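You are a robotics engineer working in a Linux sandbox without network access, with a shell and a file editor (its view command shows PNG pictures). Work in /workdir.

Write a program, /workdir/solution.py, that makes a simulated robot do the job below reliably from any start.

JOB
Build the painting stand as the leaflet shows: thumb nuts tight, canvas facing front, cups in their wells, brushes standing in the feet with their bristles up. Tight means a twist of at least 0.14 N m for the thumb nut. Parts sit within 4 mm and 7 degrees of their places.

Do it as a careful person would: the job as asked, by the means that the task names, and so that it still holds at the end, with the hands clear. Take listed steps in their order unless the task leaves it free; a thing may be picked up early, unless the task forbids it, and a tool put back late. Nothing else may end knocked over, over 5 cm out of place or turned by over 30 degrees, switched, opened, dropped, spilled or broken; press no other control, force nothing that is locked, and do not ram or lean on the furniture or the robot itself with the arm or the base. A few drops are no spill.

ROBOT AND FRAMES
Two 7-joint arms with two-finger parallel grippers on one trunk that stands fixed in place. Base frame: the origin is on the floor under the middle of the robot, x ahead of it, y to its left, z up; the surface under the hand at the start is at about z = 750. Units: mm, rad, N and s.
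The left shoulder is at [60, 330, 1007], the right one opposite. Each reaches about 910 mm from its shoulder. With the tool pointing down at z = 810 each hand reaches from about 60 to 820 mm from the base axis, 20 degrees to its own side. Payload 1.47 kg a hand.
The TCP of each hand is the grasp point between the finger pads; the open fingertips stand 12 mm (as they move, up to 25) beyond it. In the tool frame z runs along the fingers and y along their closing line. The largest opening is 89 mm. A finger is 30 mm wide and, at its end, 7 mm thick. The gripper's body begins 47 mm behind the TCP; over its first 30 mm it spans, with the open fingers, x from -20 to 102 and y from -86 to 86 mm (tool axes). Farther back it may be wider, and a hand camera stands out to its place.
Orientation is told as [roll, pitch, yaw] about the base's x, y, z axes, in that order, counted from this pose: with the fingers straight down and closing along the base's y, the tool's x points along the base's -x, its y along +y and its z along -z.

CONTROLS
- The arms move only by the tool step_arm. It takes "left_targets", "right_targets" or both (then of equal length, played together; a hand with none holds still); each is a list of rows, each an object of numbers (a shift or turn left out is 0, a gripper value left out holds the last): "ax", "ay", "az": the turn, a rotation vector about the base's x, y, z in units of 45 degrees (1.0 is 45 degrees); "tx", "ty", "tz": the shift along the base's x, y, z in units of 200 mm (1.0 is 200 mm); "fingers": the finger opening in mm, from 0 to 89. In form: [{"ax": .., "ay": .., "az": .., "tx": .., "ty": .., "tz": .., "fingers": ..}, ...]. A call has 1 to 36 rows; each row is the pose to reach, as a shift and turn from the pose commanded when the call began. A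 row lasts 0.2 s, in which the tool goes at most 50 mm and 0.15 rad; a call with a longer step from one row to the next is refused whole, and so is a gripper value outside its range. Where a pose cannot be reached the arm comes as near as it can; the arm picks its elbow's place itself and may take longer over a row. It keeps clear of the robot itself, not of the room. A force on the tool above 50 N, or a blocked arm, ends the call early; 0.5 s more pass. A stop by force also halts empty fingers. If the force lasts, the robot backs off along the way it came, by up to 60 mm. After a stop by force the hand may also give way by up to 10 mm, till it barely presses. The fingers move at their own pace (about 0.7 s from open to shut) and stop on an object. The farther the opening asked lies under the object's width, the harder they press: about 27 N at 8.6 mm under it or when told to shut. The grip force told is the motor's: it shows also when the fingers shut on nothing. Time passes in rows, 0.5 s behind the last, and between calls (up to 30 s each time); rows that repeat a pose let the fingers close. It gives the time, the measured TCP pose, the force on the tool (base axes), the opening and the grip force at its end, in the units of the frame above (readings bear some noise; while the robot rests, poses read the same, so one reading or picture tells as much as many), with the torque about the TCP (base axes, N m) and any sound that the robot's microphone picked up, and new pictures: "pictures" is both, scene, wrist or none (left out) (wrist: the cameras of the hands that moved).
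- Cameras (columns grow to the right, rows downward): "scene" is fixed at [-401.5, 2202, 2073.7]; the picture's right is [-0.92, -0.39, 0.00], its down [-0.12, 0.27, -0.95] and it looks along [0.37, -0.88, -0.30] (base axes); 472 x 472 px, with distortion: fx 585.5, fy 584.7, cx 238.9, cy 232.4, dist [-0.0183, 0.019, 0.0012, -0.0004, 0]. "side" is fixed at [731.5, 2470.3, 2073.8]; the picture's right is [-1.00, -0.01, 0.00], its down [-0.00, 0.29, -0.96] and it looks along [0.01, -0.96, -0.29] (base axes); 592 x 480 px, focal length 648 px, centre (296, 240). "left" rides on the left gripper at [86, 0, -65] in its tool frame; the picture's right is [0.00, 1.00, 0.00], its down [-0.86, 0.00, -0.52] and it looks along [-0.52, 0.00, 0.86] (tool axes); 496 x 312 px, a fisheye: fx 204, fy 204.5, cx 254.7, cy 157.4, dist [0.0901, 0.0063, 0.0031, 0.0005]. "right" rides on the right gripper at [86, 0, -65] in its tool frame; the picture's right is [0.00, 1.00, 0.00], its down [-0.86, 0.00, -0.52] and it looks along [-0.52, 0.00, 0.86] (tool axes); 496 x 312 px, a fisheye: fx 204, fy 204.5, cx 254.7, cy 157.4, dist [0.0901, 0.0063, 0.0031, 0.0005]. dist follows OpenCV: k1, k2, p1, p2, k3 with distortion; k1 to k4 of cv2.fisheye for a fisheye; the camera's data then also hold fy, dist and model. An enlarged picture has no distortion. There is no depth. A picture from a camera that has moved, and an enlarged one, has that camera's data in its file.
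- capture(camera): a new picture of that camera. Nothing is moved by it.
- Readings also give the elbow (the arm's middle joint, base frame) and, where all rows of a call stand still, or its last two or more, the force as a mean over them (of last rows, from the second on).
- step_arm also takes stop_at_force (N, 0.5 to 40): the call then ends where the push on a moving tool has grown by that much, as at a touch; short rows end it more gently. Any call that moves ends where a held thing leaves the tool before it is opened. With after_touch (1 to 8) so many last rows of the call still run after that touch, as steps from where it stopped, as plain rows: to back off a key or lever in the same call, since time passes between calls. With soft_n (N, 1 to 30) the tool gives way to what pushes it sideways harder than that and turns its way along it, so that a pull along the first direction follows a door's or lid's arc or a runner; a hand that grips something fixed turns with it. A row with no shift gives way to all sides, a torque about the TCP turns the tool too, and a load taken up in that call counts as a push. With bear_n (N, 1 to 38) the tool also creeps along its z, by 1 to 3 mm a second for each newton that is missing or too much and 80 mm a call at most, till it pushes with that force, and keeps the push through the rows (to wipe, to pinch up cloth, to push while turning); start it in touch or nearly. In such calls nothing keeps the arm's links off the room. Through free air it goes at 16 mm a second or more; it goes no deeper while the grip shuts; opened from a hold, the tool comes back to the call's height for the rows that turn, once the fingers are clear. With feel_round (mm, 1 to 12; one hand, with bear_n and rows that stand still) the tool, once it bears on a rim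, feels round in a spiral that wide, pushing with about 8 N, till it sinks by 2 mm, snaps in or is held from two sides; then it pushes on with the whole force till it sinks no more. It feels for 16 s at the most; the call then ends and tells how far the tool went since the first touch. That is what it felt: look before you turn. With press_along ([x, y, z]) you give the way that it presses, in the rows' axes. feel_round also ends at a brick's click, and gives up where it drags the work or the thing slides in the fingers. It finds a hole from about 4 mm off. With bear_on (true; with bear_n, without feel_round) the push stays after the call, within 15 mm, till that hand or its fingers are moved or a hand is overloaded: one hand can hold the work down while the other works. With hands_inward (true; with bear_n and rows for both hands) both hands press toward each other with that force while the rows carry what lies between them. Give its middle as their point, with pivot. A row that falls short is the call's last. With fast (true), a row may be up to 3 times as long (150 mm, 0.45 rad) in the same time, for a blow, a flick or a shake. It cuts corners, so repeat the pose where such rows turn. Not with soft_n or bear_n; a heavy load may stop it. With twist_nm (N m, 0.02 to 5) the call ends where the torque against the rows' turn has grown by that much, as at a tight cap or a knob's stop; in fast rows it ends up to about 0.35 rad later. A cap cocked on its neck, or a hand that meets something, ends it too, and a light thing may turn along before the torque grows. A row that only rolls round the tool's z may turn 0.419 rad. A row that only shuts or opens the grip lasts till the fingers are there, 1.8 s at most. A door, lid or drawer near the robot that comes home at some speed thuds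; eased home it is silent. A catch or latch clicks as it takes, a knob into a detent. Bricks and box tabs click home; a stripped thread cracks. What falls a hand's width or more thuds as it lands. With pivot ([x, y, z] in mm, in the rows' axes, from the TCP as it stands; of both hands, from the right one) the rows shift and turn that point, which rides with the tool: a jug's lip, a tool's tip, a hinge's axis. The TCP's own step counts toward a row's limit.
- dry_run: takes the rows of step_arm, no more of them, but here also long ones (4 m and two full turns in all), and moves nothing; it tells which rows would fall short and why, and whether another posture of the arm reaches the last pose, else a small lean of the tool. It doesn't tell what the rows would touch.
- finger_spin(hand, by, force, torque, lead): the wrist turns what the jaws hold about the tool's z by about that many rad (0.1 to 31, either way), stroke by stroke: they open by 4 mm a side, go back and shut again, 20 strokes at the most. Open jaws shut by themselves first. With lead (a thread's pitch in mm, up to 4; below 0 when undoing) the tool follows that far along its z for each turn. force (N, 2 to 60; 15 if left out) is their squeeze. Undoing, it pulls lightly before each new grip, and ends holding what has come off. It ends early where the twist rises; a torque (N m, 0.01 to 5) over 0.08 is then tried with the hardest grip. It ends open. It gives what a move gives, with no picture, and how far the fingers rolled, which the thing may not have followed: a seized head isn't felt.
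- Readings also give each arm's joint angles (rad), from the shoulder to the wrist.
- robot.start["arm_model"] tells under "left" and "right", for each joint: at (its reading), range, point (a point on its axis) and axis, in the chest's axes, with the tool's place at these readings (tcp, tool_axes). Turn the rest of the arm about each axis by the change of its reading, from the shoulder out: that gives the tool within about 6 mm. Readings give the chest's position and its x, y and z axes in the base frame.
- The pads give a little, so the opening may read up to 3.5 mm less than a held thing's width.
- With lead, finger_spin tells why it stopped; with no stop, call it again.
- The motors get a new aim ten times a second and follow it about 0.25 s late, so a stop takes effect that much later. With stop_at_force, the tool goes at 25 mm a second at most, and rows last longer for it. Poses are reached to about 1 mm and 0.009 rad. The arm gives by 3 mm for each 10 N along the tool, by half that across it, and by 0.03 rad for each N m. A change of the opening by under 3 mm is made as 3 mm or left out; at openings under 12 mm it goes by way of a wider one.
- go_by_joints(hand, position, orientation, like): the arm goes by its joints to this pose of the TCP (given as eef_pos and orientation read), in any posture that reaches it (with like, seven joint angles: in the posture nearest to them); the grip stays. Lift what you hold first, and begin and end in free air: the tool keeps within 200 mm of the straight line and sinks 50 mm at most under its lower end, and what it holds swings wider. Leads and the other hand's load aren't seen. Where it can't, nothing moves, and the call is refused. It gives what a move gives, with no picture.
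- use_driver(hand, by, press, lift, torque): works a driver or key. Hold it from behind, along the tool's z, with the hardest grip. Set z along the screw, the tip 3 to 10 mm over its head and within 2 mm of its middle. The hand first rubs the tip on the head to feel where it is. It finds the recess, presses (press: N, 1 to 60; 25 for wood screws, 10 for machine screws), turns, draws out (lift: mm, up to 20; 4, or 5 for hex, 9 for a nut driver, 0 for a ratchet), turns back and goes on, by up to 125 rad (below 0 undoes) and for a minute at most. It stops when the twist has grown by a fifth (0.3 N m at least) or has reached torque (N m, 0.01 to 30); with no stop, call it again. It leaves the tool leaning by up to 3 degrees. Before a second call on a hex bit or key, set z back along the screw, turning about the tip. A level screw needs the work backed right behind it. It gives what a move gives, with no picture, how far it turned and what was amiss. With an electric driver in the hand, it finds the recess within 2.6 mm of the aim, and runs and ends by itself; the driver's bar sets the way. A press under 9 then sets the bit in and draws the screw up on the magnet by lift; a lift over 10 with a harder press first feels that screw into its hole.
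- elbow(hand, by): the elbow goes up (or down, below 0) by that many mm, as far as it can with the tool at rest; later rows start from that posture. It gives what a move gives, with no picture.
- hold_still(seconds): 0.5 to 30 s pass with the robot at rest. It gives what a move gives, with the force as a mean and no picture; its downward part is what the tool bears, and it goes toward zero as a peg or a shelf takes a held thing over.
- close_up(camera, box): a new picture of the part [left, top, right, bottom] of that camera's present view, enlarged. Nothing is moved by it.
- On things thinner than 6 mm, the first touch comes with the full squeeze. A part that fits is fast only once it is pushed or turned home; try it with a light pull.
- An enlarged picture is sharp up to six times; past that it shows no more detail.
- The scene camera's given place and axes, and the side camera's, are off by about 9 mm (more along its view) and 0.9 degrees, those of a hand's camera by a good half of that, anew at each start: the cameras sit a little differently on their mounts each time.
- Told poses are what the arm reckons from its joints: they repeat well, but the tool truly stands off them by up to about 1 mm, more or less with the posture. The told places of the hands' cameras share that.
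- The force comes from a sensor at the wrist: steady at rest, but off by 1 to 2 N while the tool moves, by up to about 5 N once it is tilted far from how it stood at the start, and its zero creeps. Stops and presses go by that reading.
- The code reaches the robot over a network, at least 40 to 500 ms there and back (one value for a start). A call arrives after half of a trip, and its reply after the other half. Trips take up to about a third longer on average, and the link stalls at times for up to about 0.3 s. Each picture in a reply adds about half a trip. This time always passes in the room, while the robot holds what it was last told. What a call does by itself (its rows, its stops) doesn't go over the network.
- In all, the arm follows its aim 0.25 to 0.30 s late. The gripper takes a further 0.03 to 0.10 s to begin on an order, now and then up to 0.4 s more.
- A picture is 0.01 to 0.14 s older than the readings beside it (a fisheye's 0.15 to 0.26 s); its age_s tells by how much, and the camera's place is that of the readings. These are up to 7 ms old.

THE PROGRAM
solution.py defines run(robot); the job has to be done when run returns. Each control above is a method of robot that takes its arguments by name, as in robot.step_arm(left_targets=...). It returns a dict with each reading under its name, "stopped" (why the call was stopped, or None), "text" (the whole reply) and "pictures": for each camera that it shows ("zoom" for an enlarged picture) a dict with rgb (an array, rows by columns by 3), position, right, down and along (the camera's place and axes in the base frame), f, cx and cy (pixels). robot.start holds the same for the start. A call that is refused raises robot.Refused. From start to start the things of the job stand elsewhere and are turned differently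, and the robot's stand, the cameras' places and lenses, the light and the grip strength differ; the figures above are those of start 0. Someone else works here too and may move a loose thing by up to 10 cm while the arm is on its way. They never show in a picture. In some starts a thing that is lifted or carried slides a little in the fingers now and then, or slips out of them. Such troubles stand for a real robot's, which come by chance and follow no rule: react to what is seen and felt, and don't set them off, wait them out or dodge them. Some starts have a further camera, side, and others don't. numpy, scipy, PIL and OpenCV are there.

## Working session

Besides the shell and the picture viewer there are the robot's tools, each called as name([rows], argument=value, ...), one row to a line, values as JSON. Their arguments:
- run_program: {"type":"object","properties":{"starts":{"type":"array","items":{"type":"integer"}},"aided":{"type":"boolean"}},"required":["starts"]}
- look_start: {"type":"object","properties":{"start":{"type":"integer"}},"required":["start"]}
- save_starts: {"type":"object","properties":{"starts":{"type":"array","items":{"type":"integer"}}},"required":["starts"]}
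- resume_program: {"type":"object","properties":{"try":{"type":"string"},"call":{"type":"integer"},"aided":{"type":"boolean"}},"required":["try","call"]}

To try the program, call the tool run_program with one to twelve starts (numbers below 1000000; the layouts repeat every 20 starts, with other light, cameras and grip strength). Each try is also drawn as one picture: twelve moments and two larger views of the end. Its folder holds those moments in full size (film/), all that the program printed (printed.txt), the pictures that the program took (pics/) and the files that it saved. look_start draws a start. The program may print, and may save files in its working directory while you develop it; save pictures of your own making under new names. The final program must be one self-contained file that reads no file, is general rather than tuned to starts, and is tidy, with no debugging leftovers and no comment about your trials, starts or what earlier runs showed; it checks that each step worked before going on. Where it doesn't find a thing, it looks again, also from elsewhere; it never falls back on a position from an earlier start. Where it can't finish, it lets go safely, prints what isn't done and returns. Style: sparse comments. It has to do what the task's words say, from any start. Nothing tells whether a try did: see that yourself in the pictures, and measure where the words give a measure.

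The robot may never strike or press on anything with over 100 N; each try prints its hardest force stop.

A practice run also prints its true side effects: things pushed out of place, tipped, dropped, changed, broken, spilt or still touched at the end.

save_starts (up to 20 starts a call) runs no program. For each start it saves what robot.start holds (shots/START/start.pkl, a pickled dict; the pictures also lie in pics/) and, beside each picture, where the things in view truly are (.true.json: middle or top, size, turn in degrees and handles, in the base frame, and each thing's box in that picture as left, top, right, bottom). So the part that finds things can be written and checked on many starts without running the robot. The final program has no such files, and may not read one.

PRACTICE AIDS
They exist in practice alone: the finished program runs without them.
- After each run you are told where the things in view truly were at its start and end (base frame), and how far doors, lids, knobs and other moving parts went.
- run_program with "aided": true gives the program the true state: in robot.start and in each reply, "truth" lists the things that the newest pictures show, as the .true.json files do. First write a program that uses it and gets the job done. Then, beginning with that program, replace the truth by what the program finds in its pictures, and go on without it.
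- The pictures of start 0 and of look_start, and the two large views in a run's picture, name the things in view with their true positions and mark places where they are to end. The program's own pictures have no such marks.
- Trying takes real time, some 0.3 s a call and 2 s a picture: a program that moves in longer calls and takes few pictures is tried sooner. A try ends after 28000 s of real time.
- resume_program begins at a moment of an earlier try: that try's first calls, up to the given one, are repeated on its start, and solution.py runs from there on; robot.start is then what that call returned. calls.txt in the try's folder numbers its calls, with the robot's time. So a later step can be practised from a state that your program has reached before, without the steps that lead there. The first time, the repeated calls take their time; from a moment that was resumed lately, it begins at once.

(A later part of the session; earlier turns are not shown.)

```bash
cd /workdir; cat src/50_plan.py
```

```text
# ---------------------------------------------------------------- planning

LIFT, HOVER, GAPE = 40.0, 20.0, 10.0


class Part:
    """A part where it was last seen. It is sure if no other way of lying suits the pictures."""

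    def __init__(self, kind, T):
        self.kind, self.T, self.lift = kind, T, LIFT
        self.built = self.flat = self.sure = self.inspected = False
        self.failed, self.home, self.hosts = [], None, []

    def found_at(self, body):
        self.T, self.flat, self.sure = body.T, body.flat, is_sure(body)

    @property
    def boxes(self):
        return self.kind.solid.at(self.T)

    @property
    def place(self):
        return self.T[:3, 3]


class Room:
    """All that one arm has to keep clear of. The other arm counts at the given postures."""

    def __init__(self, arm, without=(), postures=None):
        self.arm, other = arm, arm.other
        self.things = Boxes.join([arm.rig.fixed, arm.rig.props]
                                 + [p.boxes for p in arm.rig.parts if p not in without and p is not arm.load])
        self.boxes, self.balls, self.radii = self.things, np.zeros((0, 3)), np.zeros(0)
        postures = [other.q] if postures is None else postures
        if len(postures):
            poses, balls = other.chain.spheres(np.array(postures))
            self.boxes += placed(other.boxes, poses)
            self.balls, self.radii = balls.reshape(-1, 3), np.tile(Chain.RADII, len(poses))

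    def links(self, q):
        """How far the links stay from it all, per posture."""
        balls = self.arm.chain.spheres(q)[1][:, 4:]
        radii = Chain.RADII[4:]
        gap = (self.boxes.distance(balls.reshape(-1, 3)).min(1).reshape(len(balls), -1) - radii).min(1)
        mutual = norm(balls[:, :, None] - self.balls) - radii[:, None] - self.radii
        return np.minimum(gap, mutual.min((1, 2), initial=99) - 10)

    def gaps(self, q, body):
        """How far the links, and the boxes that ride on the tool, stay from it all and from the arm itself."""
        poses, balls = self.arm.chain.spheres(q)
        local = (balls[:, :11] - poses[:, None, :3, 3]) @ poses[:, :3, :3]
        own = body.distance(local.reshape(-1, 3)).min(1).reshape(len(q), -1) - Chain.RADII[:11] + 10
        gap = np.minimum(np.minimum(self.links(q) - 5, own.min(1)), gaps_at(body, poses, self.boxes).min(1))
        if len(self.balls):
            local = (self.balls - poses[:, None, :3, 3]) @ poses[:, :3, :3]
            theirs = body.distance(local.reshape(-1, 3)).min(1).reshape(len(q), -1) - self.radii - 8
            gap = np.minimum(gap, theirs.min(1))
        return gap


def route(arm, goal, room, margin):
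    """Postures that lead to the goal by straight moves of the joints, or None. Away from its ends it keeps the margin."""
    chain, body = arm.chain, arm.boxes
    ends = np.array([arm.q, goal])
    ends_at = chain.forward(ends)[0]
    end_gaps = room.gaps(ends, body)
    reach = norm(body.corners()).max()
    low = np.minimum(ends_at[:, :2, 3].min(0) - 30, arm.rig.middle[:2] - (150, 450))
    high = np.maximum(ends_at[:, :2, 3].max(0) + 30, arm.rig.middle[:2] + (150, 450))

    def clear(q):
        poses = chain.forward(q)[0]
        off = norm(poses[:, None, :3, 3] - ends_at[:, :3, 3])
        need = np.minimum((np.minimum(end_gaps - 1, 0.7 * end_gaps) + 0.15 * off).min(1), margin)
        over_table = ((poses[:, :2, 3] > low) & (poses[:, :2, 3] < high)).all(1)
        return (room.gaps(q, body) > need) & (over_table | (arm.load is None))

    def passable(a, b):
        poses, balls = chain.spheres(np.linspace(a, b, 7))
        length = max(norm(np.diff(balls, axis=0)).sum(0).max(), norm(np.diff(poses[:, :3, 3], axis=0)).sum()
                     + reach * sum(norm(twist_between(A, B)[3:]) for A, B in zip(poses, poses[1:])))
        q = np.linspace(a, b, int(length / 14) + 3)[1:-1]
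        return all(clear(part).all() for part in (q[2::5], q) if len(part))

    nodes, known = ends, {}
    random = np.random.default_rng(0)
    for scatter in (0, 0.15, 0.35, 0.7, None):
        cost = np.abs((nodes[:, None] - nodes) * (1, 1, 1, 1, 0.7, 0.7, 0.5)).max(2) + 0.25 * norm(nodes[:, None] - nodes) + 0.6
        for _ in range(250):
            for (i, j), good in known.items():
                if not good:
                    cost[i, j] = cost[j, i] = 0
            before = dijkstra(cost, indices=1, return_predecessors=True)[1]
            if before[0] < 0:
                break
            path = [0]
            while path[-1] != 1:
                path.append(before[path[-1]])
            for edge in zip(path, path[1:]):
                if edge not in known:
                    known[edge] = passable(*nodes[list(edge)])
                if not known[edge]:
                    break
            else:
                return list(nodes[path[1:]])
        if scatter is None:
            return None
        q = np.r_[np.repeat(np.linspace(arm.q, goal, 5), 8, 0), np.repeat(ends, 12, 0)]
        q += scatter * random.normal(size=q.shape) * np.repeat((1, 0.3), (40, 24))[:, None]
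        poses = chain.forward(q)[0]
        poses[:40, :3, 3] += np.tile([(0, 0, 40), (0, 0, 90), (0, 0, 160), (-30, 0, 240), (-70, 0, 40), (-90, 0, 140),
                                      (-30, 110 * arm.side, 60), (-60, 200 * arm.side, 150)], (5, 1))
        poses[40:, :3, 3] += random.normal(size=(24, 3)) * 35 + 30 * (Z - poses[40:, :3, 2])
        q = np.clip(chain.solve(poses, q, 8)[0], chain.low + 0.1, chain.high - 0.1)
        nodes = np.r_[nodes, q[clear(q)]]


def travel(arm, goal):
    room = Room(arm)
    path = route(arm, goal, room, 20) or route(arm, goal, room, 8)
    if path is None:
        raise NoWay(f'the {arm.name} arm finds no free way')
    for q in path:
        pieces = int(np.abs((q - arm.q) * (1, 1, 1, 1, 0.7, 0.7, 0.35)).max() / 1.0) + 1
        for stop in np.linspace(arm.q, q, pieces + 1)[1:]:
            if arm.swing(stop):
                raise Trouble(f'the {arm.name} arm was stopped on its way')


def reachable(arm, poses, room, near):
    """For each pose the postures that keep the links clear, with their costs."""
    q, cost = arm.chain.postures(poses, near)
    found = np.isfinite(cost)
    if found.any():
        gap = room.links(q[found])
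        cost[found] += np.where(gap > 12, np.maximum(40 - gap, 0) / 30, np.inf)
    return q, cost


def strides(q, near):
    return np.abs(q - near) @ (0.25, 0.25, 0.2, 0.2, 0.15, 0.15, 0.06)


def sphere_of_eyes(elevations, distances, step=22.5):
    return np.array([d * np.array([np.cos(e) * np.cos(a), np.cos(e) * np.sin(a), np.sin(e)])
                     for d in distances for e in np.array(elevations) * DEG for a in np.arange(0, 360, step) * DEG])


def vantages(arm, spot, eyes, costs, room, sights=None):
    """Postures, best first, that put the camera at one of the eyes and show the spot."""
    order = np.argsort(costs)[:70]
    poses, total = [], []
    for k in order[np.isfinite(costs[order])]:
        along = unit(spot - eyes[k])
        right = unit(cross(Z, along))
        for roll in (0, 35, -35, 80, -80, 180):
            for dip in (0, -22):
                camera = np.c_[right, cross(along, right), along] @ turn(roll * DEG * Z) @ turn(dip * DEG * X)
                poses.append(pose(eyes[k], camera) @ inv(CAMERA))
                total.append(costs[k] + 0.002 * abs(roll) + 0.005 * abs(dip))
    if not poses:
        return
    poses, total = np.array(poses), np.array(total)
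    total += 0.6 * angle(poses[:, :3, 2], -Z) ** 2
    body = hand_boxes(OPEN)
    found = []
    for batch in np.array_split(np.argsort(total), len(total) // 40 + 1):
        batch = batch[gaps_at(body, poses[batch], room.boxes).min(1) > 18]
        if sights is not None:
            batch = [k for k in batch if blind_boxes(OPEN).at(poses[k]).hides(sights, apply(poses[k], CAMERA[:3, 3])).mean() < 0.3]
        if len(batch):
            q, cost = reachable(arm, poses[batch], room, arm.q)
            cost += strides(q, arm.q)
            best = cost.argmin(1)
            q, cost = q[np.arange(len(q)), best], 0.5 * cost.min(1) + total[batch]
            found += [(c, p) for c, p, gap in zip(cost, q, room.gaps(q, body)) if np.isfinite(c) and gap > 12]
        if len(found) >= 16:
            yield from (p for _, p in sorted(found, key=lambda f: f[0]))
            found = []
    yield from (p for _, p in sorted(found, key=lambda f: f[0]))


def in_sight(part, spots, radius, eyes, blind):
    """Per eye, how much of the part's edges near the spots is in view."""
    amounts = []
    for eye in eyes:
        P, _, out, weight, kind = part.kind.seen_from(apply(inv(part.T), eye), 600)
        P = apply(part.T, P + 0.3 * out)
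        near = norm(P[:, None] - spots).min(1) < radius
        amounts.append((weight * np.where(kind == 1, 0.3, 1))[near][~blind.hides(P[near], eye)].sum())
    return np.array(amounts)


def grid_on(faces, axis, spacing, most):
    """Points in the middle plane of a pinch."""
    points = []
    for centre, half in zip(faces.centre, faces.half):
        counts = [1 if k == axis else int(min(2 * h / spacing, most)) // 2 * 2 + 1 for k, h in enumerate(half)]
        points += [centre + half * p for p in itertools.product(*[(2 * np.arange(n) + 1) / n - 1 for n in counts])]
    return np.array(points)


@functools.cache
def grasps_of(kind):
    """Tool poses in the part's frame, with widths, middles of the touch, and costs."""
    found = []
    for axis, faces in kind.pinches:
        across, u, v = np.roll(np.eye(3), -axis, 0)
        width = 2 * faces.half[0, axis]
        patch, sites = grid_on(faces, axis, 1.5, 70), grid_on(faces, axis, 10, 24)
        patch = patch[::len(patch) // 1200 * 2 + 1]
        if len(sites) > 45:
            sites = grid_on(faces, axis, 18, 8)
        for t in np.arange(0, 360, 7.5 if len(sites) < 10 else 15) * DEG:
            along = np.cos(t) * u + np.sin(t) * v
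            side = cross(across, along)
            offsets = [deep * along + wide * side for deep in (-6, -3, 0, 0.9, 1.5, 2.7, 6, 10, 14)
                       for wide in ((0, -6, 6, -11, 11) if width == 26 and kind.round else (0,))]
            tips = (sites[:, None] + offsets).reshape(-1, 3)
            depth, aside = (tips @ along)[:, None] - patch @ along, (tips @ side)[:, None] - patch @ side
            touch = (depth > 0) & (depth < 30) & (np.abs(aside) < 15)
            count = touch.sum(1) + 1e-9
            middle = touch @ patch / count[:, None]
            lever = np.sqrt(np.maximum(touch @ norm(patch) ** 2 / count - norm(middle) ** 2, 0.01))
            bite, lopsided = (touch * depth).sum(1) / count, np.abs((touch * aside).sum(1)) / count
            cost = 4 / lever + 3 / (bite + 0.01) + (lopsided / 11) ** 2
            good = (count > 2) & (bite > 1.3)
            for k in np.nonzero(good & (cost < cost[good].min(initial=9) + 2))[0]:
                found += [(pose(tips[k] - tip_of(width) * along, np.c_[cross(s * across, along), s * across, along]),
                           width, middle[k], cost[k] + 0.5 * kind.weight * norm(middle[k]) / lever[k]) for s in (1, -1)]
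    poses, widths, middles, costs = (np.array(c) for c in zip(*found))
    free = gaps_at(PALM, poses, kind.solid, 8).min(1) > 6
    for width in np.unique(widths):
        free[widths == width] &= gaps_at(finger_boxes(width + 6)[:4], poses[widths == width], kind.solid, 3).min(1) > 1.7
    return poses[free], widths[free], middles[free], costs[free]


def hand_costs(poses, widths, boxes):
    """What it costs to have the open hand this close to the boxes; endless where it would touch."""
    costs = np.zeros(len(poses))
    for width in np.unique(widths):
        which = np.nonzero(widths == width)[0]
        body = hand_boxes(width, GAPE)
        for some, least, fine in ((slice(0, 2), 1.2, 4.0), (slice(2, 4), 1.5, 5.0), (slice(4, None), 4.0, 14.0)):
            which = which[np.isfinite(costs[which])]
            gap = gaps_at(body[some], poses[which], boxes, fine).min(1, initial=fine)
            costs[which] += np.where(gap > least, ((fine - gap) / (fine - least)) ** 2, np.inf)
    return costs


def leaning(frames, grasps):
    """Per pose of the part and per grasp, what the hand's lean costs."""
    tilt = np.arccos(np.clip(-frames[:, 2, :3] @ grasps[:, :3, 2].T, -1, 1))
    roll = np.abs(frames[:, 2, :3] @ grasps[:, :3, 1].T)
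    return np.where((tilt < 91 * DEG) & (roll < 0.98), 0.7 * tilt ** 2 + 4 * roll ** 2 + 3 * (roll > 0.75), np.inf)


class Plan:
    """How one arm takes a part and brings it to a goal that it nears from above by the stroke.
    With a giver, the other arm's plan, it takes the part from that arm."""

    def __init__(self, arm, part, start, grasp, width, goal, stroke):
        self.arm, self.part, self.start, self.grasp = arm, part, start, grasp
        self.width, self.goal, self.stroke = width, goal, stroke
        self.pick = self.pick_way = self.put = self.put_way = self.cost = self.giver = None

    @property
    def shut(self):
        return max(self.width - 9, 0)

    def can_pick(self, room):
        at = self.start @ self.grasp
        self.pick_way = self.way_out(room, self.start, self.part.lift)
        if self.pick_way is not None:
            self.pick = posture_for(room, [pose(self.pick_way) @ at, at, raised(at, self.part.lift)], self.arm.q)
        return self.pick is not None

    def can_put(self, room, near):
        at = self.goal @ self.grasp
        self.put, self.put_way = None, self.way_out(room, self.goal, self.stroke + HOVER)
        if self.put_way is not None:
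            hover = pose(self.goal[:3, :3] @ self.part.kind.aside) @ raised(at, self.stroke + HOVER)
            self.put = posture_for(room, [hover, raised(at, self.stroke), at, pose(self.put_way) @ at], near)
        return self.put is not None

    def way_out(self, room, T, rise):
        """A shift that takes the open hand clear of the part at T, if the hand can also rise with it from there."""
        at = T @ self.grasp
        sweep = np.array([at] + between(at, raised(at, rise), 15))
        if not np.isfinite(hand_costs(sweep, np.full(len(sweep), self.width), room.things)).all():
            return None
        back = -at[:3, 2]
        shifts = [45 * unit(w) for w in (back, back + Z, Z, back * (1, 1, 0) + 0.3 * Z, back * (1, 1, 0) + 1e-3 * Z)]
        poses = np.array([pose(s * shift) @ at for shift in shifts for s in (0.2, 0.45, 0.7, 1)])
        gaps = gaps_at(hand_boxes(self.width + GAPE), poses, room.things + self.part.kind.solid.at(T), 10)
        gaps = gaps.min(1).reshape(len(shifts), -1)
        good = np.nonzero((gaps.min(1) > 1.6) & (gaps[:, -1] > 5.5))[0]
        return shifts[good[np.argmax(gaps[good, -1] - 0.3 * good)]] if len(good) else None


def best_plan(rig, part, goal, stroke=0.0, spots=np.zeros((1, 3))):
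    """The best plan to bring the part to the goal, which is a seat if it has a stroke; or None."""
    kind = part.kind
    grasps, widths, middles, base = grasps_of(kind)
    turns = np.array(kind.turns)
    rooms = [Room(arm, [part], []) for arm in rig.arms]
    things = rooms[0].things
    ends = [part.T @ turns, goal @ turns]
    costs = [leaning(frames, grasps) for frames in ends]
    if stroke:
        held = turns[:, None] @ grasps
        ways = (spots.mean(0) - (held @ CAMERA)[..., :3, 3])[..., None, :] @ (held @ CAMERA)[..., :3, :3]
        unseen = np.abs(np.arctan2(ways[..., 0, 1], ways[..., 0, 2])) > 38 * DEG
        costs[1] += kind.fancy(held, middles @ turns[:, :3, :3].transpose(0, 2, 1)) + 1.5 * unseen
    tilt_bound = base + costs[0].min(0) + costs[1].min(0)
    for frames, cost, lifts in zip(ends, costs, ((0,), np.linspace(0, stroke, int(stroke / 45) + 2))):
        for lift in lifts:
            hopeful = base + costs[0].min(0) + costs[1].min(0) < min(tilt_bound.min() + 12, 99)
            i, g = np.nonzero(np.isfinite(cost) & hopeful)
            near = things[things.distance(frames[:, :3, 3]).min(0) < 330]
            cost[i, g] += hand_costs(raised(frames[i] @ grasps[g], lift), widths[g], near) * (0.3 if lift else 1)
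            cost[:, ~hopeful] = np.inf
    bound = base + costs[0].min(0) + costs[1].min(0)
    options = []
    for arm, room in zip(rig.arms, rooms):
        totals = []
        for frames, cost in zip(ends, costs):
            i, g = np.nonzero(np.isfinite(cost + bound))
            total = np.full(cost.shape, np.inf)
            if len(i):
                order = np.argsort(cost[i, g] + bound[g])
                i, g = i[order], g[order]
                poses = frames[i] @ grasps[g]
                keys = np.c_[poses[:, :3, 1:3].reshape(-1, 6) / 0.3, poses[:, :3, 3] / 90].round()
                _, first, group = np.unique(keys, axis=0, return_index=True, return_inverse=True)
                ease = np.full(len(first), np.inf)
                tried = np.argsort(first)[:110]
                ease[tried] = reachable(arm, poses[first[tried]], room, arm.q)[1].min(1)
                total[i, g] = cost[i, g] + 0.6 * ease[group.ravel()]
                if stroke and frames is ends[1]:
                    total[i, g] += 2 * np.maximum(arm.side * poses[:, 1, 2] + 0.3, 0)
                for who, T in part.failed:
                    total[i, g] += 1.5 * (who is arm) * ((poses[:, :3, :3] * T[:3, :3]).sum((1, 2)) > 2.8)
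            totals.append(total)
        for _ in range(3):
            i, j = totals[0].argmin(0), totals[1].argmin(0)
            total = base + totals[0].min(0) + totals[1].min(0)
            options += [(total[g], room, g, i[g], j[g]) for g in np.argsort(total)[:250] if np.isfinite(total[g])]
            totals[1][j, np.arange(len(j))] = np.inf
    tries = 0
    for cost, room, g, i, j in sorted(options, key=lambda o: o[0])[:700]:
        plan = Plan(room.arm, part, ends[0][i] @ inv(turns[j]), turns[j] @ grasps[g], widths[g], goal, stroke)
        if plan.can_pick(room) and plan.can_put(room, plan.pick):
            plan.cost = cost
            return plan
        tries += plan.pick_way is not None
        if tries > 120:
            break
    return None


def posture_for(room, poses, near):
    """The best posture at the first pose from which rows can follow all the others."""
    arm = room.arm
    q, cost = reachable(arm, poses[0][None], room, near)
    q, cost = q[np.isfinite(cost)], cost[np.isfinite(cost)]
    if not len(q):
        return None
    path, good = arm.chain.follow(through(poses), q)
    good &= room.links(path.reshape(-1, 7)).reshape(len(q), -1).min(1) > 8
    cost = cost + strides(q, near) + 0.5 * arm.chain.strain(path).max(1)
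    return q[np.where(good, cost, np.inf).argmin()] if good.any() else None
```

```bash
cd /workdir; cat src/60_look.py
```

```text
# ---------------------------------------------------------------- looking

class Rig:
    """The robot and what it knows of the room."""

    def __init__(self, robot):
        self.robot = robot
        self.arms = [Arm(self, name, robot.start) for name in HANDS]
        self.parts, self.beam, self.props, self.slides = [], None, Boxes(), 0
        self.fixed = self.bed = self.hiding = self.level = self.middle = self.sheet = None

    def furnish(self, clutter=0.0):
        """Sets out the board, the jig and the leaflet around the beam, and unknown things up to that height.
        Till the leaflet is found, a wide berth behind the board is left for it."""
        self.middle = self.beam.place.copy()
        self.level = pose(self.middle, turn(turn_of(self.beam.T)[2] * Z))
        sheet, wide = (self.level @ pose((158, 50, -BOARD)), 285) if self.sheet is None else (self.sheet, 214)
        easel = (Boxes.spans(((-2, 30), (-wide, wide), (0, 308))).at(SHEET_LEAN)
                 + Boxes.spans(((2, 210), (-wide, wide), (0, 6)), ((70, 210), (-wide, wide), (0, 110))))
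        around = Boxes.spans(((-BOARD_X, BOARD_X), (-BOARD_Y, BOARD_Y), (-30, -TOUCH)), ((-31, 31), (-47, 47), (-5, 12)),
                             ((-25, 25), (-127, 127), (-5, 12)), ((-2000, 2000), (-2000, 2000), (-500, clutter - BOARD - TOUCH)))
        trunk = Boxes.spans(((-80, 60), (-70, 70), (700, 1560)), *[((-10, 130), (y - 70, y + 70), (700, 1000)) for y in (-330, 330)])
        self.fixed = around.at(self.level) + easel.at(sheet) + trunk
        jig = [span for s in (-1, 1) for span in (((s * 25, s * 30), (-45, 45), (-5, 11)), ((-24, 24), (s * 121, s * 126), (-5, 11)))]
        self.bed = self.hiding = Boxes.spans(*jig, ((1 - BOARD_X, BOARD_X - 1), (1 - BOARD_Y, BOARD_Y - 1), (-30, -1.5)),
                                             ((-2000, 2000), (-2000, 2000), (-500, -1.5 - BOARD))).at(self.level)
        if self.sheet is not None:
            self.hiding = self.bed + Boxes.spans(((3, 5), (-208, 208), (8, 298))).at(self.sheet @ SHEET_LEAN)

    def ground(self, spot):
        """The height of the board or the table there."""
        x, y = apply(inv(self.beam.T), np.r_[spot[:2], self.middle[2]])[:2]
        return self.middle[2] - (0 if abs(x) < BOARD_X and abs(y) < BOARD_Y else BOARD)

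    def blind(self, *parts):
        """What can hide these parts."""
        return Boxes.join([self.hiding] + [p.kind.opaque.at(p.T) for p in self.parts if p not in parts])


TABLE, TABLE_X, BOARD, BOARD_X, BOARD_Y = 750.0, 215.0, 12.0, 134.0, 440.0
CLUTTER, TOUCH, LEVEL = 112.0, 0.8, 1e-5
SHEET_LEAN = spin(28 * DEG * Y)
GRID = np.array([(0, 100.4 * k, z) for k in range(-2, 3) for z in range(16, 277, 8)]
                + [(0, y, 13 + 88 * k) for k in range(4) for y in range(-196, 200, 8)])


def open_up(arm):
    """Opens the empty hand as far as there is room, which clears its camera's view."""
    boxes = Room(arm).boxes
    for opening in () if arm.load else (OPEN, 60.0, 40.0):
        if opening > arm.width + 8 and hand_boxes(opening).at(arm.T).gap(boxes) > 5:
            arm.grip(opening)


def park(arm):
    spot = np.array([300, 400 * arm.side, arm.rig.middle[2] + 330])
    if norm(arm.T[:3, 3] - spot) < 30:
        return
    poses = np.array([pose(spot, turn(t * DEG * Z) @ TOOL_DOWN) for t in (0, 60, -60, 120, -120)])
    q, cost = reachable(arm, poses, Room(arm), arm.q)
    travel(arm, q.reshape(-1, 7)[(cost + 2 * strides(q, arm.q)).argmin()])
    open_up(arm)


def visit(arm, postures):
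    """Goes to the first of the postures that a way leads to; tells whether there was one."""
    for q in itertools.islice(postures, 3):
        try:
            travel(arm, q)
            return True
        except NoWay:
            pass
    return False


def camera_axes(azimuth, elevation, roll=0, dip=0):
    """Of a camera that looks from that side and height (degrees), rolled and dipped."""
    a, e = azimuth * DEG, elevation * DEG
    along = -np.array([np.cos(e) * np.cos(a), np.cos(e) * np.sin(a), np.sin(e)])
    right = unit(cross(Z, along))
    return np.c_[right, cross(along, right), along] @ turn(roll * DEG * Z) @ turn(dip * DEG * X), along


def look_from(arm, cameras):
    """Puts the camera at one of these poses, by choice an early one; tells whether it could."""
    room = Room(arm)
    q, cost = reachable(arm, np.array(cameras) @ inv(CAMERA), room, arm.q)
    q, cost = q.reshape(-1, 7), (cost + strides(q, arm.q) + np.arange(len(q))[:, None]).ravel()
    cost[room.gaps(q, arm.boxes) < 30] = np.inf
    return visit(arm, (q[k] for k in np.argsort(cost) if np.isfinite(cost[k])))


def find_beam(rig):
    """Finds the base beam; gives the arm that saw it best."""
    for spot in (None, (330, 200), (450, 130), (250, 300)):
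        found = []
        for arm in rig.arms:
            if spot:
                arm.move(raised(arm.aim, max(TABLE + 380 - arm.aim[2, 3], 0)))
                arm.move(pose((spot[0], spot[1] * arm.side, TABLE + 380), TOOL_DOWN))
            view = arm.whole_view()
            for _, T in Chart([view], TABLE + BOARD + 14, (250, -400), (850, 400)).suggest(KIT['beam'], Z, lambda _: TABLE + BOARD, 4):
                T = T @ spin(np.pi * Z) if T[0, 0] < 0 else T
                beam, *ledges = [settled(KIT[name], T @ F, [view], Boxes(), 9, None, (12, 12, 2, 0.01, 0.01, 0.1)) for name, F in
                                 (('beam', np.eye(4)), ('ledge', pose(7 * Z)), ('ledge', pose(7 * Z, turn(np.pi * Z))))]
                if beam.score > max(0.7, *(ledge.score for ledge in ledges)):
                    found.append((beam.worth, pose(np.r_[beam.T[:2, 3], TABLE + BOARD], turn(turn_of(beam.T)[2] * Z)), arm))
        dev.log('beam', [(round(float(w)), T[:3, 3].round().tolist(), a.name) for w, T, a in found])
        if found:
            _, T, arm = max(found, key=lambda f: f[0])
            rig.beam = Part(KIT['beam'], T)
            rig.beam.built = True
            rig.parts.append(rig.beam)
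            rig.furnish(CLUTTER)
            return arm
    raise Trouble('the base beam is not in sight')


def calibrate(arm):
    """Finds how the camera sits on its mount and how it tints, from views of the beam from many sides."""
    rig = arm.rig
    beam, views = rig.beam, []
    halves = [Boxes.spans(((-24, 24), y, (0, BEAM_TOP))).corners() for y in ((-120, 0), (0, 120))]
    park(arm.other)
    for azimuth, *others in ((180, 85, 0, -20), (180, 35, 0, 0), (110, 40, 0, 0), (90, 88, 0, -20), (180, 70, 180, 0)):
        axes, along = camera_axes(arm.side * azimuth, *others)
        if look_from(arm, [pose(apply(beam.T, BEAM_TOP * Z) - far * along, axes) for far in (210, 250, 290)]):
            views += arm.close_ups(*[apply(beam.T, half) for half in halves])
            body = Body(beam.kind, beam.T, (8, 8, 1, LEVEL, LEVEL, 0.02))
            fit([body], views, rig.blind(beam), 12 if len(views) < 7 else 5, mounts=True)
            beam.T = body.T
            dev.log('calibrate', arm.name, twist_between(np.eye(4), arm.eye.mount) * dev.K, beam.place, body.score)
    top = apply(beam.T, [(x, y, BEAM_TOP) for x in (-17, -12, 12, 17) for y in range(-80, 81, 10)])
    rgb = np.concatenate([view.sample(uv[view.inside(uv)][None])[0] for view in views
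                          for uv in [view.project(top)] if view.inside(uv).any()] + [np.zeros((0, 3))])
    if (rgb[:, 0] < 240).sum() > 20:
        arm.eye.tint = np.median(chroma(rgb[rgb[:, 0] < 240], PAINTS['beech']), 1)
    body = Body(beam.kind, raised(beam.T, TABLE + BOARD - beam.place[2]), (8, 8, 0.5, LEVEL, LEVEL, 0.02))
    traces = fit([body], views, rig.blind(beam), 1.5, (0.4, 0.001), True)
    dev.draw('calibrate', traces, views)
    dev.log('calibrated', arm.name, twist_between(np.eye(4), arm.eye.mount) * dev.K, body.T[:3, 3], turn_of(body.T) * 1e3, body.score, arm.eye.tint)
    if len(views) < 6 or body.score < 0.6:
        raise Trouble(f'the {arm.name} camera could not be lined up on the base beam')
    beam.T = beam.home = body.T
    rig.furnish(CLUTTER)


def place_of_sheet(views, near):
    """The pose of the leaflet's foot at which its printed grid meets the most dark lines, and the share that does."""
    lines = []
    for view in views:
        grey = cv2.GaussianBlur(view.rgb.min(2).astype(np.float32), (0, 0), 0.8)
        paper = cv2.morphologyEx(grey, cv2.MORPH_CLOSE, np.ones((7, 7)))
        lines.append(np.clip(((paper - grey) / (paper + 30) - 0.03) / 0.06, 0, 1).astype(np.float32))
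    for spans, slack in (((45, 130, 0.2), 7), ((9, 9, 0.03), 3)):
        steps = [np.arange(-span, span + 1e-6, slack * size) for span, size in zip(spans, (0.5, 0.5, 0.003))]
        poses = np.array([near @ pose((x, y, 0), turn(yaw * Z)) for x, y, yaw in itertools.product(*steps)])
        wide = [cv2.blur(cv2.dilate(line, np.ones((slack, slack))), (3, 3)) for line in lines]
        shares = []
        for some in np.array_split(poses @ SHEET_LEAN, len(poses) // 300 + 1):
            points = (GRID @ some[:, :3, :3].transpose(0, 2, 1) + some[:, None, :3, 3]).reshape(-1, 3)
            met = [cv2.remap(line, view.project(points).reshape(len(some), -1, 2).astype(np.float32), None, cv2.INTER_LINEAR)
                   for view, line in zip(views, wide)]
            shares += list(np.max(met, 0).mean(1))
        near = poses[np.argmax(shares)]
    return near, max(shares)


def find_leaflet(rig):
    """Finds where the leaflet stands behind the board."""
    near = rig.level @ pose((175, 50, -BOARD))
    grid = apply(near @ SHEET_LEAN, GRID)
    spot, views = grid.mean(0), []
    eyes = spot + sphere_of_eyes((25, 40), (380,))
    for arm in nearest_first(rig, spot):
        park(arm.other)
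        if visit(arm, vantages(arm, spot, eyes, 4 * unit(eyes - spot)[:, 0], Room(arm), grid[::9])):
            views += arm.close_ups(*[around(spot + y * Y, 140) for y in (-140, 0, 140)])
            dev.keep('leaflet', (rig, views))
            sheet, share = place_of_sheet(views, near)
            dev.log('leaflet', twist_between(near, sheet) * dev.K, share)
            if share > 0.45:
                rig.sheet = sheet
                return


def overlook(arm, spot):
    """Views of the table around the spot from straight above; none if the arm can't get there."""
    above = np.r_[spot[:2], arm.rig.middle[2]]
    cameras = [pose(above + shift, camera_axes(180 + yaw * arm.side, 89, 0, -18)[0])
               for shift in ((-20, 0, 430), (-60, 0, 400), (-120, 40 * arm.side, 380)) for yaw in (0, 25)]
    if not look_from(arm, cameras):
        return []
    arm.rest()
    return [arm.zoom(np.array([arm.lens['cx'] + column, row]), 60) for column in (-112, 0, 112) for row in (60, 172)]


def around(spot, radius):
    return spot + radius * np.r_[np.eye(3), -np.eye(3)]


def nearest_first(rig, spot):
    return sorted(rig.arms, key=lambda arm: norm(arm.chain.point[0] - spot))


def search(rig, kinds, spots, wary=True):
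    """Looks from above at one group of spots after another till parts of all these kinds are found; tells whether they
    were. If wary, a doubtful find counts only once a close look bears it out."""
    kinds, sights, phantoms = list(kinds), [], []
    for group in spots:
        for spot in group:
            for arm in nearest_first(rig, spot):
                park(arm.other)
                sights.append(overlook(arm, spot))
                if sights[-1]:
                    break
        dev.keep('survey', (rig, sights))
        least, allowed = FAINT if wary else LIKELY, len(phantoms) + 2
        for body in recognise(kinds, sights, rig):
            part = Part(body.shape, body.T)
            if body.score < least or len(phantoms) == allowed:
                continue
            if (part.kind not in kinds or overlap(part.kind, part.T, [(p.kind, p.T) for p in rig.parts])
                    or any(norm(part.place - b.T[:3, 3]) < 10 and body.score < b.score + 0.1 for b in phantoms)):
                continue
            part.found_at(body)
            rig.parts.append(part)
            dev.log('found', part.kind.name, part.place, body.T[2, :3], body.score, body.lead / body.count, part.flat, part.sure)
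            if wary and not part.sure and not inspect(rig, part):
                rig.parts.remove(part)
                phantoms.append(body)
                continue
            kinds.remove(part.kind)
            if part.flat and part.boxes.corners()[:, 2].min() > rig.middle[2] + part.kind.perch - 3 and not wary:
                rig.props += part.kind.props_at(part.T)
        if not kinds:
            break
    return not kinds


def whole_table(rig):
    return [[rig.middle + (x, y, 0) for x, y in group] for group in (
        ((0, 130), (0, 390), (0, -130), (0, -390)), ((170, -220), (170, -430)), ((170, 430), (-110, 250), (-110, -250)))]


def looks_at(rig, part):
    """Close-ups of a part from one side after another, each chosen to show its outline and its holes anew."""
    spot = part.place.copy()
    eyes = spot + sphere_of_eyes((35, 55, 80), (150 + 0.6 * norm(part.kind.high),))
    rims = apply(part.T, part.kind.table[part.kind.table[:, 13] > 0, :3])
    cost = np.zeros(len(eyes))
    for spots, radius in ((spot[None], 999), (rims, 1.5)) if len(rims) else ((spot[None], 999),):
        seen = in_sight(part, spots, radius, eyes, rig.blind(part))
        cost -= np.log((seen + 1) / (seen.max() + 1))
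    if part.kind.name == 'canvas':
        cost += 2 * unit(eyes - spot) @ part.T[:3, 0]
    for arm in nearest_first(rig, spot):
        park(arm.other)
        while visit(arm, vantages(arm, spot, eyes, cost, Room(arm), part.boxes.corners())):
            yield arm.close_ups(np.r_[part.boxes.corners(), around(spot, 35)])
            way = unit(apply(arm.T, CAMERA[:3, 3]) - spot)
            cost += 4 * np.maximum(unit(eyes - spot) @ way - 0.6, 0)


def close_looks(rig, part, count=2):
    return sum(itertools.islice(looks_at(rig, part), count), [])


def inspect(rig, part):
    """Takes close looks at how a loose part lies, more of them while that is in doubt; tells whether it is there."""
    others, looks, views = Boxes.join(p.kind.opaque.at(p.T) for p in rig.parts if p is not part), looks_at(rig, part), []
    for _ in range(2):
        views += sum(itertools.islice(looks, 2), [])
        body = Finder(rig, views, others, True).best_pose(part.kind, part.T, True)
        dev.keep('inspect', (rig, part, views))
        dev.draw('inspect', body.traces, views)
        dev.log('inspect', part.kind.name, twist_between(part.T, body.T) * dev.K, body.score, body.lead / (body.count + 1), body.flat, body.T[2, :3])
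        if body.score < 0.3 or is_sure(body):
            break
    if body.score > LIKELY:
        part.found_at(body)
        part.sure = part.inspected = True
    return body.score > LIKELY
```

```bash
cd /workdir; cat src/70_act.py
```

```text
# ---------------------------------------------------------------- handling

SWAY = 1.5, 0.005
LEAN, GIVE = 3.0, 0.18


class Lost(Trouble):
    """A part is not where it was thought to be."""

    def __init__(self, part, how):
        super().__init__(f'the {part.kind.name} {how}')
        self.part = part


def check_grip(plan):
    arm = plan.arm
    if arm.width < plan.shut + 2:
        arm.load = None
        raise Lost(plan.part, 'is not between the fingers')


def take(plan):
    """Looks at the part once more from just before it, grips it and lifts it."""
    arm, part, rig = plan.arm, plan.part, plan.arm.rig
    if plan.giver:
        take(plan.giver)
        travel(arm.other, plan.giver.put)
        check_grip(plan.giver)
        part.inspected = measure(arm.other, part.place[None], False, 5)
        plan.start = part.T
    else:
        park(arm.other)
    travel(arm, plan.pick)
    open_up(arm)
    other_hand = hand_boxes(arm.other.width).at(arm.other.T)
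    touch = apply(plan.start @ plan.grasp, tip_of(plan.width) * Z)
    views = arm.close_ups(np.r_[part.boxes.corners(), around(touch, 30)], around(touch, 22))
    sigma = (3, 3, 0.2, 0.001, 0.001, 0.03) if part.flat else (3, 3, 2, 0.03, 0.03, 0.03)
    body = Body(part.kind, plan.start, sigma, shaded=True)
    body.traces = fit([body], views, rig.blind(part) + other_hand + part.kind.props_at(plan.start), 5)
    dev.draw('take', body.traces, views)
    dev.keep('take', (plan, views))
    dev.log('take', part.kind.name, twist_between(plan.start, body.T) * dev.K, body.score)
    if body.score < (0.35 if part.inspected else 0.6):
        part.sure = False
        raise Lost(part, 'is not where it was') if part.inspected or body.score < 0.3 else Trouble(f'the {part.kind.name} lies askew')
    part.T = plan.start = body.T
    at = part.T @ plan.grasp
    if hand_boxes(plan.width, GAPE).at(at).gap(Room(arm, [part]).things + other_hand) < -0.7:
        raise Trouble(f'there is no room to grip the {part.kind.name} there')
    arm.rows([pose(plan.pick_way) @ at] * 2, fingers=plan.width + GAPE)
    arm.move(pose(0.4 * plan.pick_way) @ at, 12)
    arm.move(at, stop_at_force=7)
    dev.log('down', 'stopped' if 'stopped in' in dev.text else None, twist_between(at, arm.T) * dev.K, arm.force)
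    part.sure = part.inspected = False
    if norm(arm.T[:3, 3] - at[:3, 3]) > 2.5:
        arm.move(pose(plan.pick_way) @ at)
        raise Trouble(f'the fingers met something on their way to the {part.kind.name}')
    arm.grip(plan.shut)
    dev.log('gripped', arm.width, arm.force, arm.torque)
    if not plan.shut + 2 < arm.width < plan.width + 2.5:
        arm.grip(max(arm.width, plan.width) + GAPE)
        arm.move(pose(plan.pick_way) @ at)
        raise Trouble(f'the fingers did not close on the {part.kind.name} as they should')
    arm.load, arm.hold = part, inv(arm.T) @ part.T
    arm.hold[1, 3] = inv(plan.grasp)[1, 3]
    part.flat = False
    if plan.giver:
        let_go(plan.giver)
        park(arm.other)
    else:
        arm.move(raised(arm.aim, part.lift), 15)
    dev.log('lifted', arm.width, arm.force, arm.torque)
    check_grip(plan)


def watch(arm, hosts, spots, postures):
    """Brings the other hand's camera to where it shows the spots best; tells whether it could."""
    rig, other = arm.rig, arm.other
    spot = spots.mean(0)
    eyes = spot + sphere_of_eyes((15, 30, 48), np.array([160, 230]) + 0.3 * norm(spots - spot).max())
    room = Room(other, postures=postures)
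    eyes = eyes[room.boxes.distance(eyes).min(1) > 35]
    hand = hand_boxes(arm.width).at(arm.T)
    cost = norm(eyes - spot) / 150 + 0.001 * norm(eyes - other.chain.point[0])
    for group in ([arm.load], hosts):
        seen = sum(in_sight(p, spots, 30, eyes, rig.blind(p) + hand) for p in group)
        cost -= 1.5 * np.log((seen + 1) / (seen.max() + 1))
    own = unit(spot - apply(arm.T, CAMERA[:3, 3]))
    ways = unit(spot - eyes)
    cost += 2 * (ways @ own) ** 2 + 1.5 * (unit(ways[:, :2]) @ own[:2]) ** 2
    return visit(other, vantages(other, spot, eyes, cost, room, spots))


def both_views(arm, groups, watched):
    views = arm.close_ups(*groups)
    if arm.station:
        arm.station.firm = True
    if watched:
        views += arm.other.close_ups(*groups)
        if arm.other.station:
            arm.other.station.firm = False
            arm.other.station.blind = blind_boxes(arm.other.width).at(arm.other.T) + hand_boxes(arm.width).at(arm.T)
    return views


def fit_with(rig, spots, shape, T, sigma, axes, views, blind, reach, firmly):
    """Fits a part together with the built parts near the spots, each of which is tied to those that it sits on.
    If firmly, the part stays at T till the rest has settled. Gives its body, and theirs by part."""
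    parts = [p for p in rig.parts if p.built and p.boxes.distance(spots).min() < 70]
    for part in parts:
        parts += [host for host in part.hosts if host not in parts]
    stand = {p: Body(p.kind, p.T, p.kind.play, shaded=True) for p in parts}
    for part, body in stand.items():
        body.ties = [(stand[host], inv(host.home) @ part.home) for host in part.hosts] or [(None, part.home)]
    blind = rig.blind(*blind, *parts)
    if firmly:
        fit([Body(shape, T, 0.004 * np.array(sigma), axes, True), *stand.values()], views, blind, reach, SWAY)
    body = Body(shape, T, sigma, axes, True)
    body.traces = fit([body, *stand.values()], views, blind, 1.3 if firmly else reach, SWAY)
    body.worth += 0.02 * firmly * body.count
    return body, stand


def shift_stand(rig, stand):
    """Takes these built parts to be where they were seen, and the others to sit as they should."""
    for part in sorted((p for p in rig.parts if p.built), key=lambda p: bool(p.hosts)):
        move = rig.beam.T @ inv(rig.beam.home) if part.hosts else np.eye(4)
        part.T = stand[part].T if part in stand else move @ part.home


def measure(arm, spots, watched, reach):
    """Finds how the held part sits in the fingers and where the stand is near the spots; tells whether it saw the part."""
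    rig, part = arm.rig, arm.load
    groups = [around(spot, 22) for spot in spots] + [np.r_[part.boxes.corners(), around(spots.mean(0), 60)]]
    views = both_views(arm, groups, watched)
    dev.keep('measure', (arm, spots, views, reach))
    shape = part.kind.scaled((arm.width / 16, 1, 1)) if part.kind.name == 'canvas' else part.kind
    play = (1, 0.2, 1, 0.002, 0.02, 0.002), arm.T[:3, :3]
    fits = [fit_with(rig, spots, shape, part.T, *play, views, [part], reach, True)]
    if fits[0][0].score < 0.88:
        fits.append(fit_with(rig, spots, shape, part.T, *play, views, [part], max(reach, 4), False))
    plain = max((held for held, _ in fits), key=lambda b: b.worth)
    if plain.score < 0.72:
        pads = arm.T @ pose((tip_of(arm.width) - 10) * Z)
        slides = ([pose((x, 0, z)) for x in (0, -7, 7) for z in (0, -7, 7)] + [spin(t * X) for t in (-0.1, 0.1)]
                  + [spin(t * Y) for t in (-0.4, -0.2, -0.08, 0.08, 0.2, 0.4)])
        poses = [pads @ slide @ inv(pads) @ part.T for slide in slides] + [raised(part.T, -far) for far in (14, 20)]
        rivals = [Body(shape, T, *play, True) for T in poses]
        for rival in rivals:
            fit([rival], views, rig.blind(part), 6)
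        best = max(rivals, key=lambda b: (b.count > 0.6 * plain.count, b.worth))
        rival, stand = fit_with(rig, spots, shape, best.T, *play, views, [part], 3, False)
        rival.worth -= 0.04 * rival.count + 8
        if rival.count > 0.6 * plain.count and rival.score > 0.5:
            fits.append((rival, stand))
    held, stand = max(fits, key=lambda f: f[0].worth)
    dev.draw('measure', held.traces, views, len(groups))
    dev.log('measure', [round(float(f[0].score), 2) for f in fits], *[f'{p.kind.name} {(twist_between(p.T, b.T) * dev.K).round(1)} {b.score:.2f}' for p, b in [(part, held), *stand.items()]], (views[-1].station.sway * dev.K).round(1) if watched else '')
    shift_stand(rig, stand)
    if held.score > 0.4:
        part.T, arm.hold = held.T, inv(arm.T) @ held.T
    return held.score > 0.4


def sink(arm, depth, marks, force):
    """Lowers the tool by the depth or till it meets something, slowly near the marks where it may."""
    steps = [0.0]
    while steps[-1] < depth:
        free = min((mark - 3.5 - steps[-1] for mark in marks if mark + 3.5 > steps[-1]), default=0)
        steps.append(min(steps[-1] + np.clip(free, 0.8, 10), depth))
    arm.rest()
    return arm.rows([raised(arm.aim, -step) for step in steps[1:]], stop_at_force=force)


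def feel(arm, radius, twist, zero):
    """Leans lightly on the held part and leads it round a slow spiral, twisting it a little, till it sinks.
    zero is the force that is read in free air."""
    start, centre, top, t, path = arm.aim, arm.load.place.copy(), arm.T[2, 3], 0.0, []
    while (r := 0.5 + 0.14 * t) < radius:
        move = pose(centre + (r * np.cos(t), r * np.sin(t), 0), turn(twist * np.sin(0.8 * len(path)) * Z))
        path.append(move @ pose(-centre) @ start)
        t += 0.42 / r
    for piece in [path[k:k + 4] for k in range(0, len(path), 4)] + [between(path[-1], start, 0.5)]:
        arm.rows([raised(T, arm.aim[2, 3] - T[2, 3]) for T in piece], bear_n=max(LEAN + zero[2], 1), press_along=[0, 0, -1])
        dev.log('   feel', arm.T[:3, 3] - start[:3, 3], arm.force - zero)
        if arm.T[2, 3] < top - 2.5:
            break
    arm.rest()
    arm.move(pose(GIVE * (arm.force - zero)) @ arm.aim)


def let_go(plan):
    arm = plan.arm
    if arm.width < plan.width + GAPE - 3:
        arm.grip(plan.width + GAPE)
    arm.load = None
    arm.move(pose(plan.put_way) @ arm.aim, 12)
    open_up(arm)


def free_spots(rig, part, T):
    """Poses like T at which the part would rest on a clear piece of the board, the handiest first."""
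    others = Boxes.join([rig.props] + [p.boxes for p in rig.parts if p is not part])
    flat = laid_flat(part.kind, T, rig.middle[2])
    poses = np.array([pose(np.r_[rig.middle[:2] + (x, y) - flat[:2, 3], 0]) @ flat
                      for x in range(-100, 101, 20) for y in range(-380, 381, 20)])
    corners = placed(part.kind.solid, poses).corners().reshape(len(poses), -1, 3)[..., :2] - rig.middle[:2]
    gaps = gaps_at(part.kind.solid, poses, others, 60).min(1)
    cost = norm(poses[:, :2, 3] - (450, 0)) / 6 - gaps
    cost[(gaps < 14) | (np.abs(corners) > (118, 405)).any((1, 2))] = np.inf
    while np.isfinite(cost).any():
        best = poses[cost.argmin()]
        apart = norm(poses[:, :2, 3] - best[:2, 3])
        cost += np.where(apart < 50, np.inf, np.maximum(300 - apart, 0) / 4)
        yield best


def set_down(plan):
    """Puts the held part on the board at the plan's goal."""
    arm, part, rig = plan.arm, plan.part, plan.arm.rig
    travel(arm, plan.put)
    check_grip(plan)
    measure(arm, part.place[None], False, 5)
    arm.move(raised(plan.goal, 6) @ inv(arm.hold))
    sink(arm, 9, [6], 3)
    let_go(plan)
    views = arm.close_ups(np.r_[part.boxes.corners(), around(part.place, 30)])
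    body = settled(part.kind, laid_flat(part.kind, part.T, rig.middle[2]), views, rig.blind(part), 5, None, FLAT)
    dev.draw('set_down', body.traces, views)
    dev.log('set down', twist_between(plan.goal, body.T) * dev.K, body.score)
    part.T, part.flat, part.sure = body.T, True, body.score > 0.6


def put_aside(plan):
    """Takes the held part away from the stand and lays it on the board."""
    arm, part, rig = plan.arm, plan.part, plan.arm.rig
    check_grip(plan)
    if plan.stroke and norm(part.place[:2] - plan.goal[:2, 3]) < 30:
        arm.move(raised(arm.aim, max(plan.goal[2, 3] + plan.stroke + HOVER - part.place[2], 0)), 8)
    park(arm.other)
    room, like = Room(arm, [part], []), plan.goal if plan.giver else plan.start
    for drop, yaw in itertools.product((0, 6, 14), (0, 90, -90, 180)):
        for goal in itertools.islice(free_spots(rig, part, spin(yaw * DEG * Z) @ like), 8):
            aside = Plan(arm, part, plan.start, inv(arm.hold), plan.width, raised(goal, drop), 0.0)
            if aside.can_put(room, arm.q):
                return set_down(aside)
    raise Trouble(f'there is no place to put the {part.kind.name} down')


def unload(plan):
    """Lowers the held part right where it is till it touches, and lets go."""
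    arm = plan.arm
    sink(arm, 400, [500], 4)
    plan.put_way, plan.part.sure = 45 * unit(Z - arm.T[:3, 2]), False
    let_go(plan)
```

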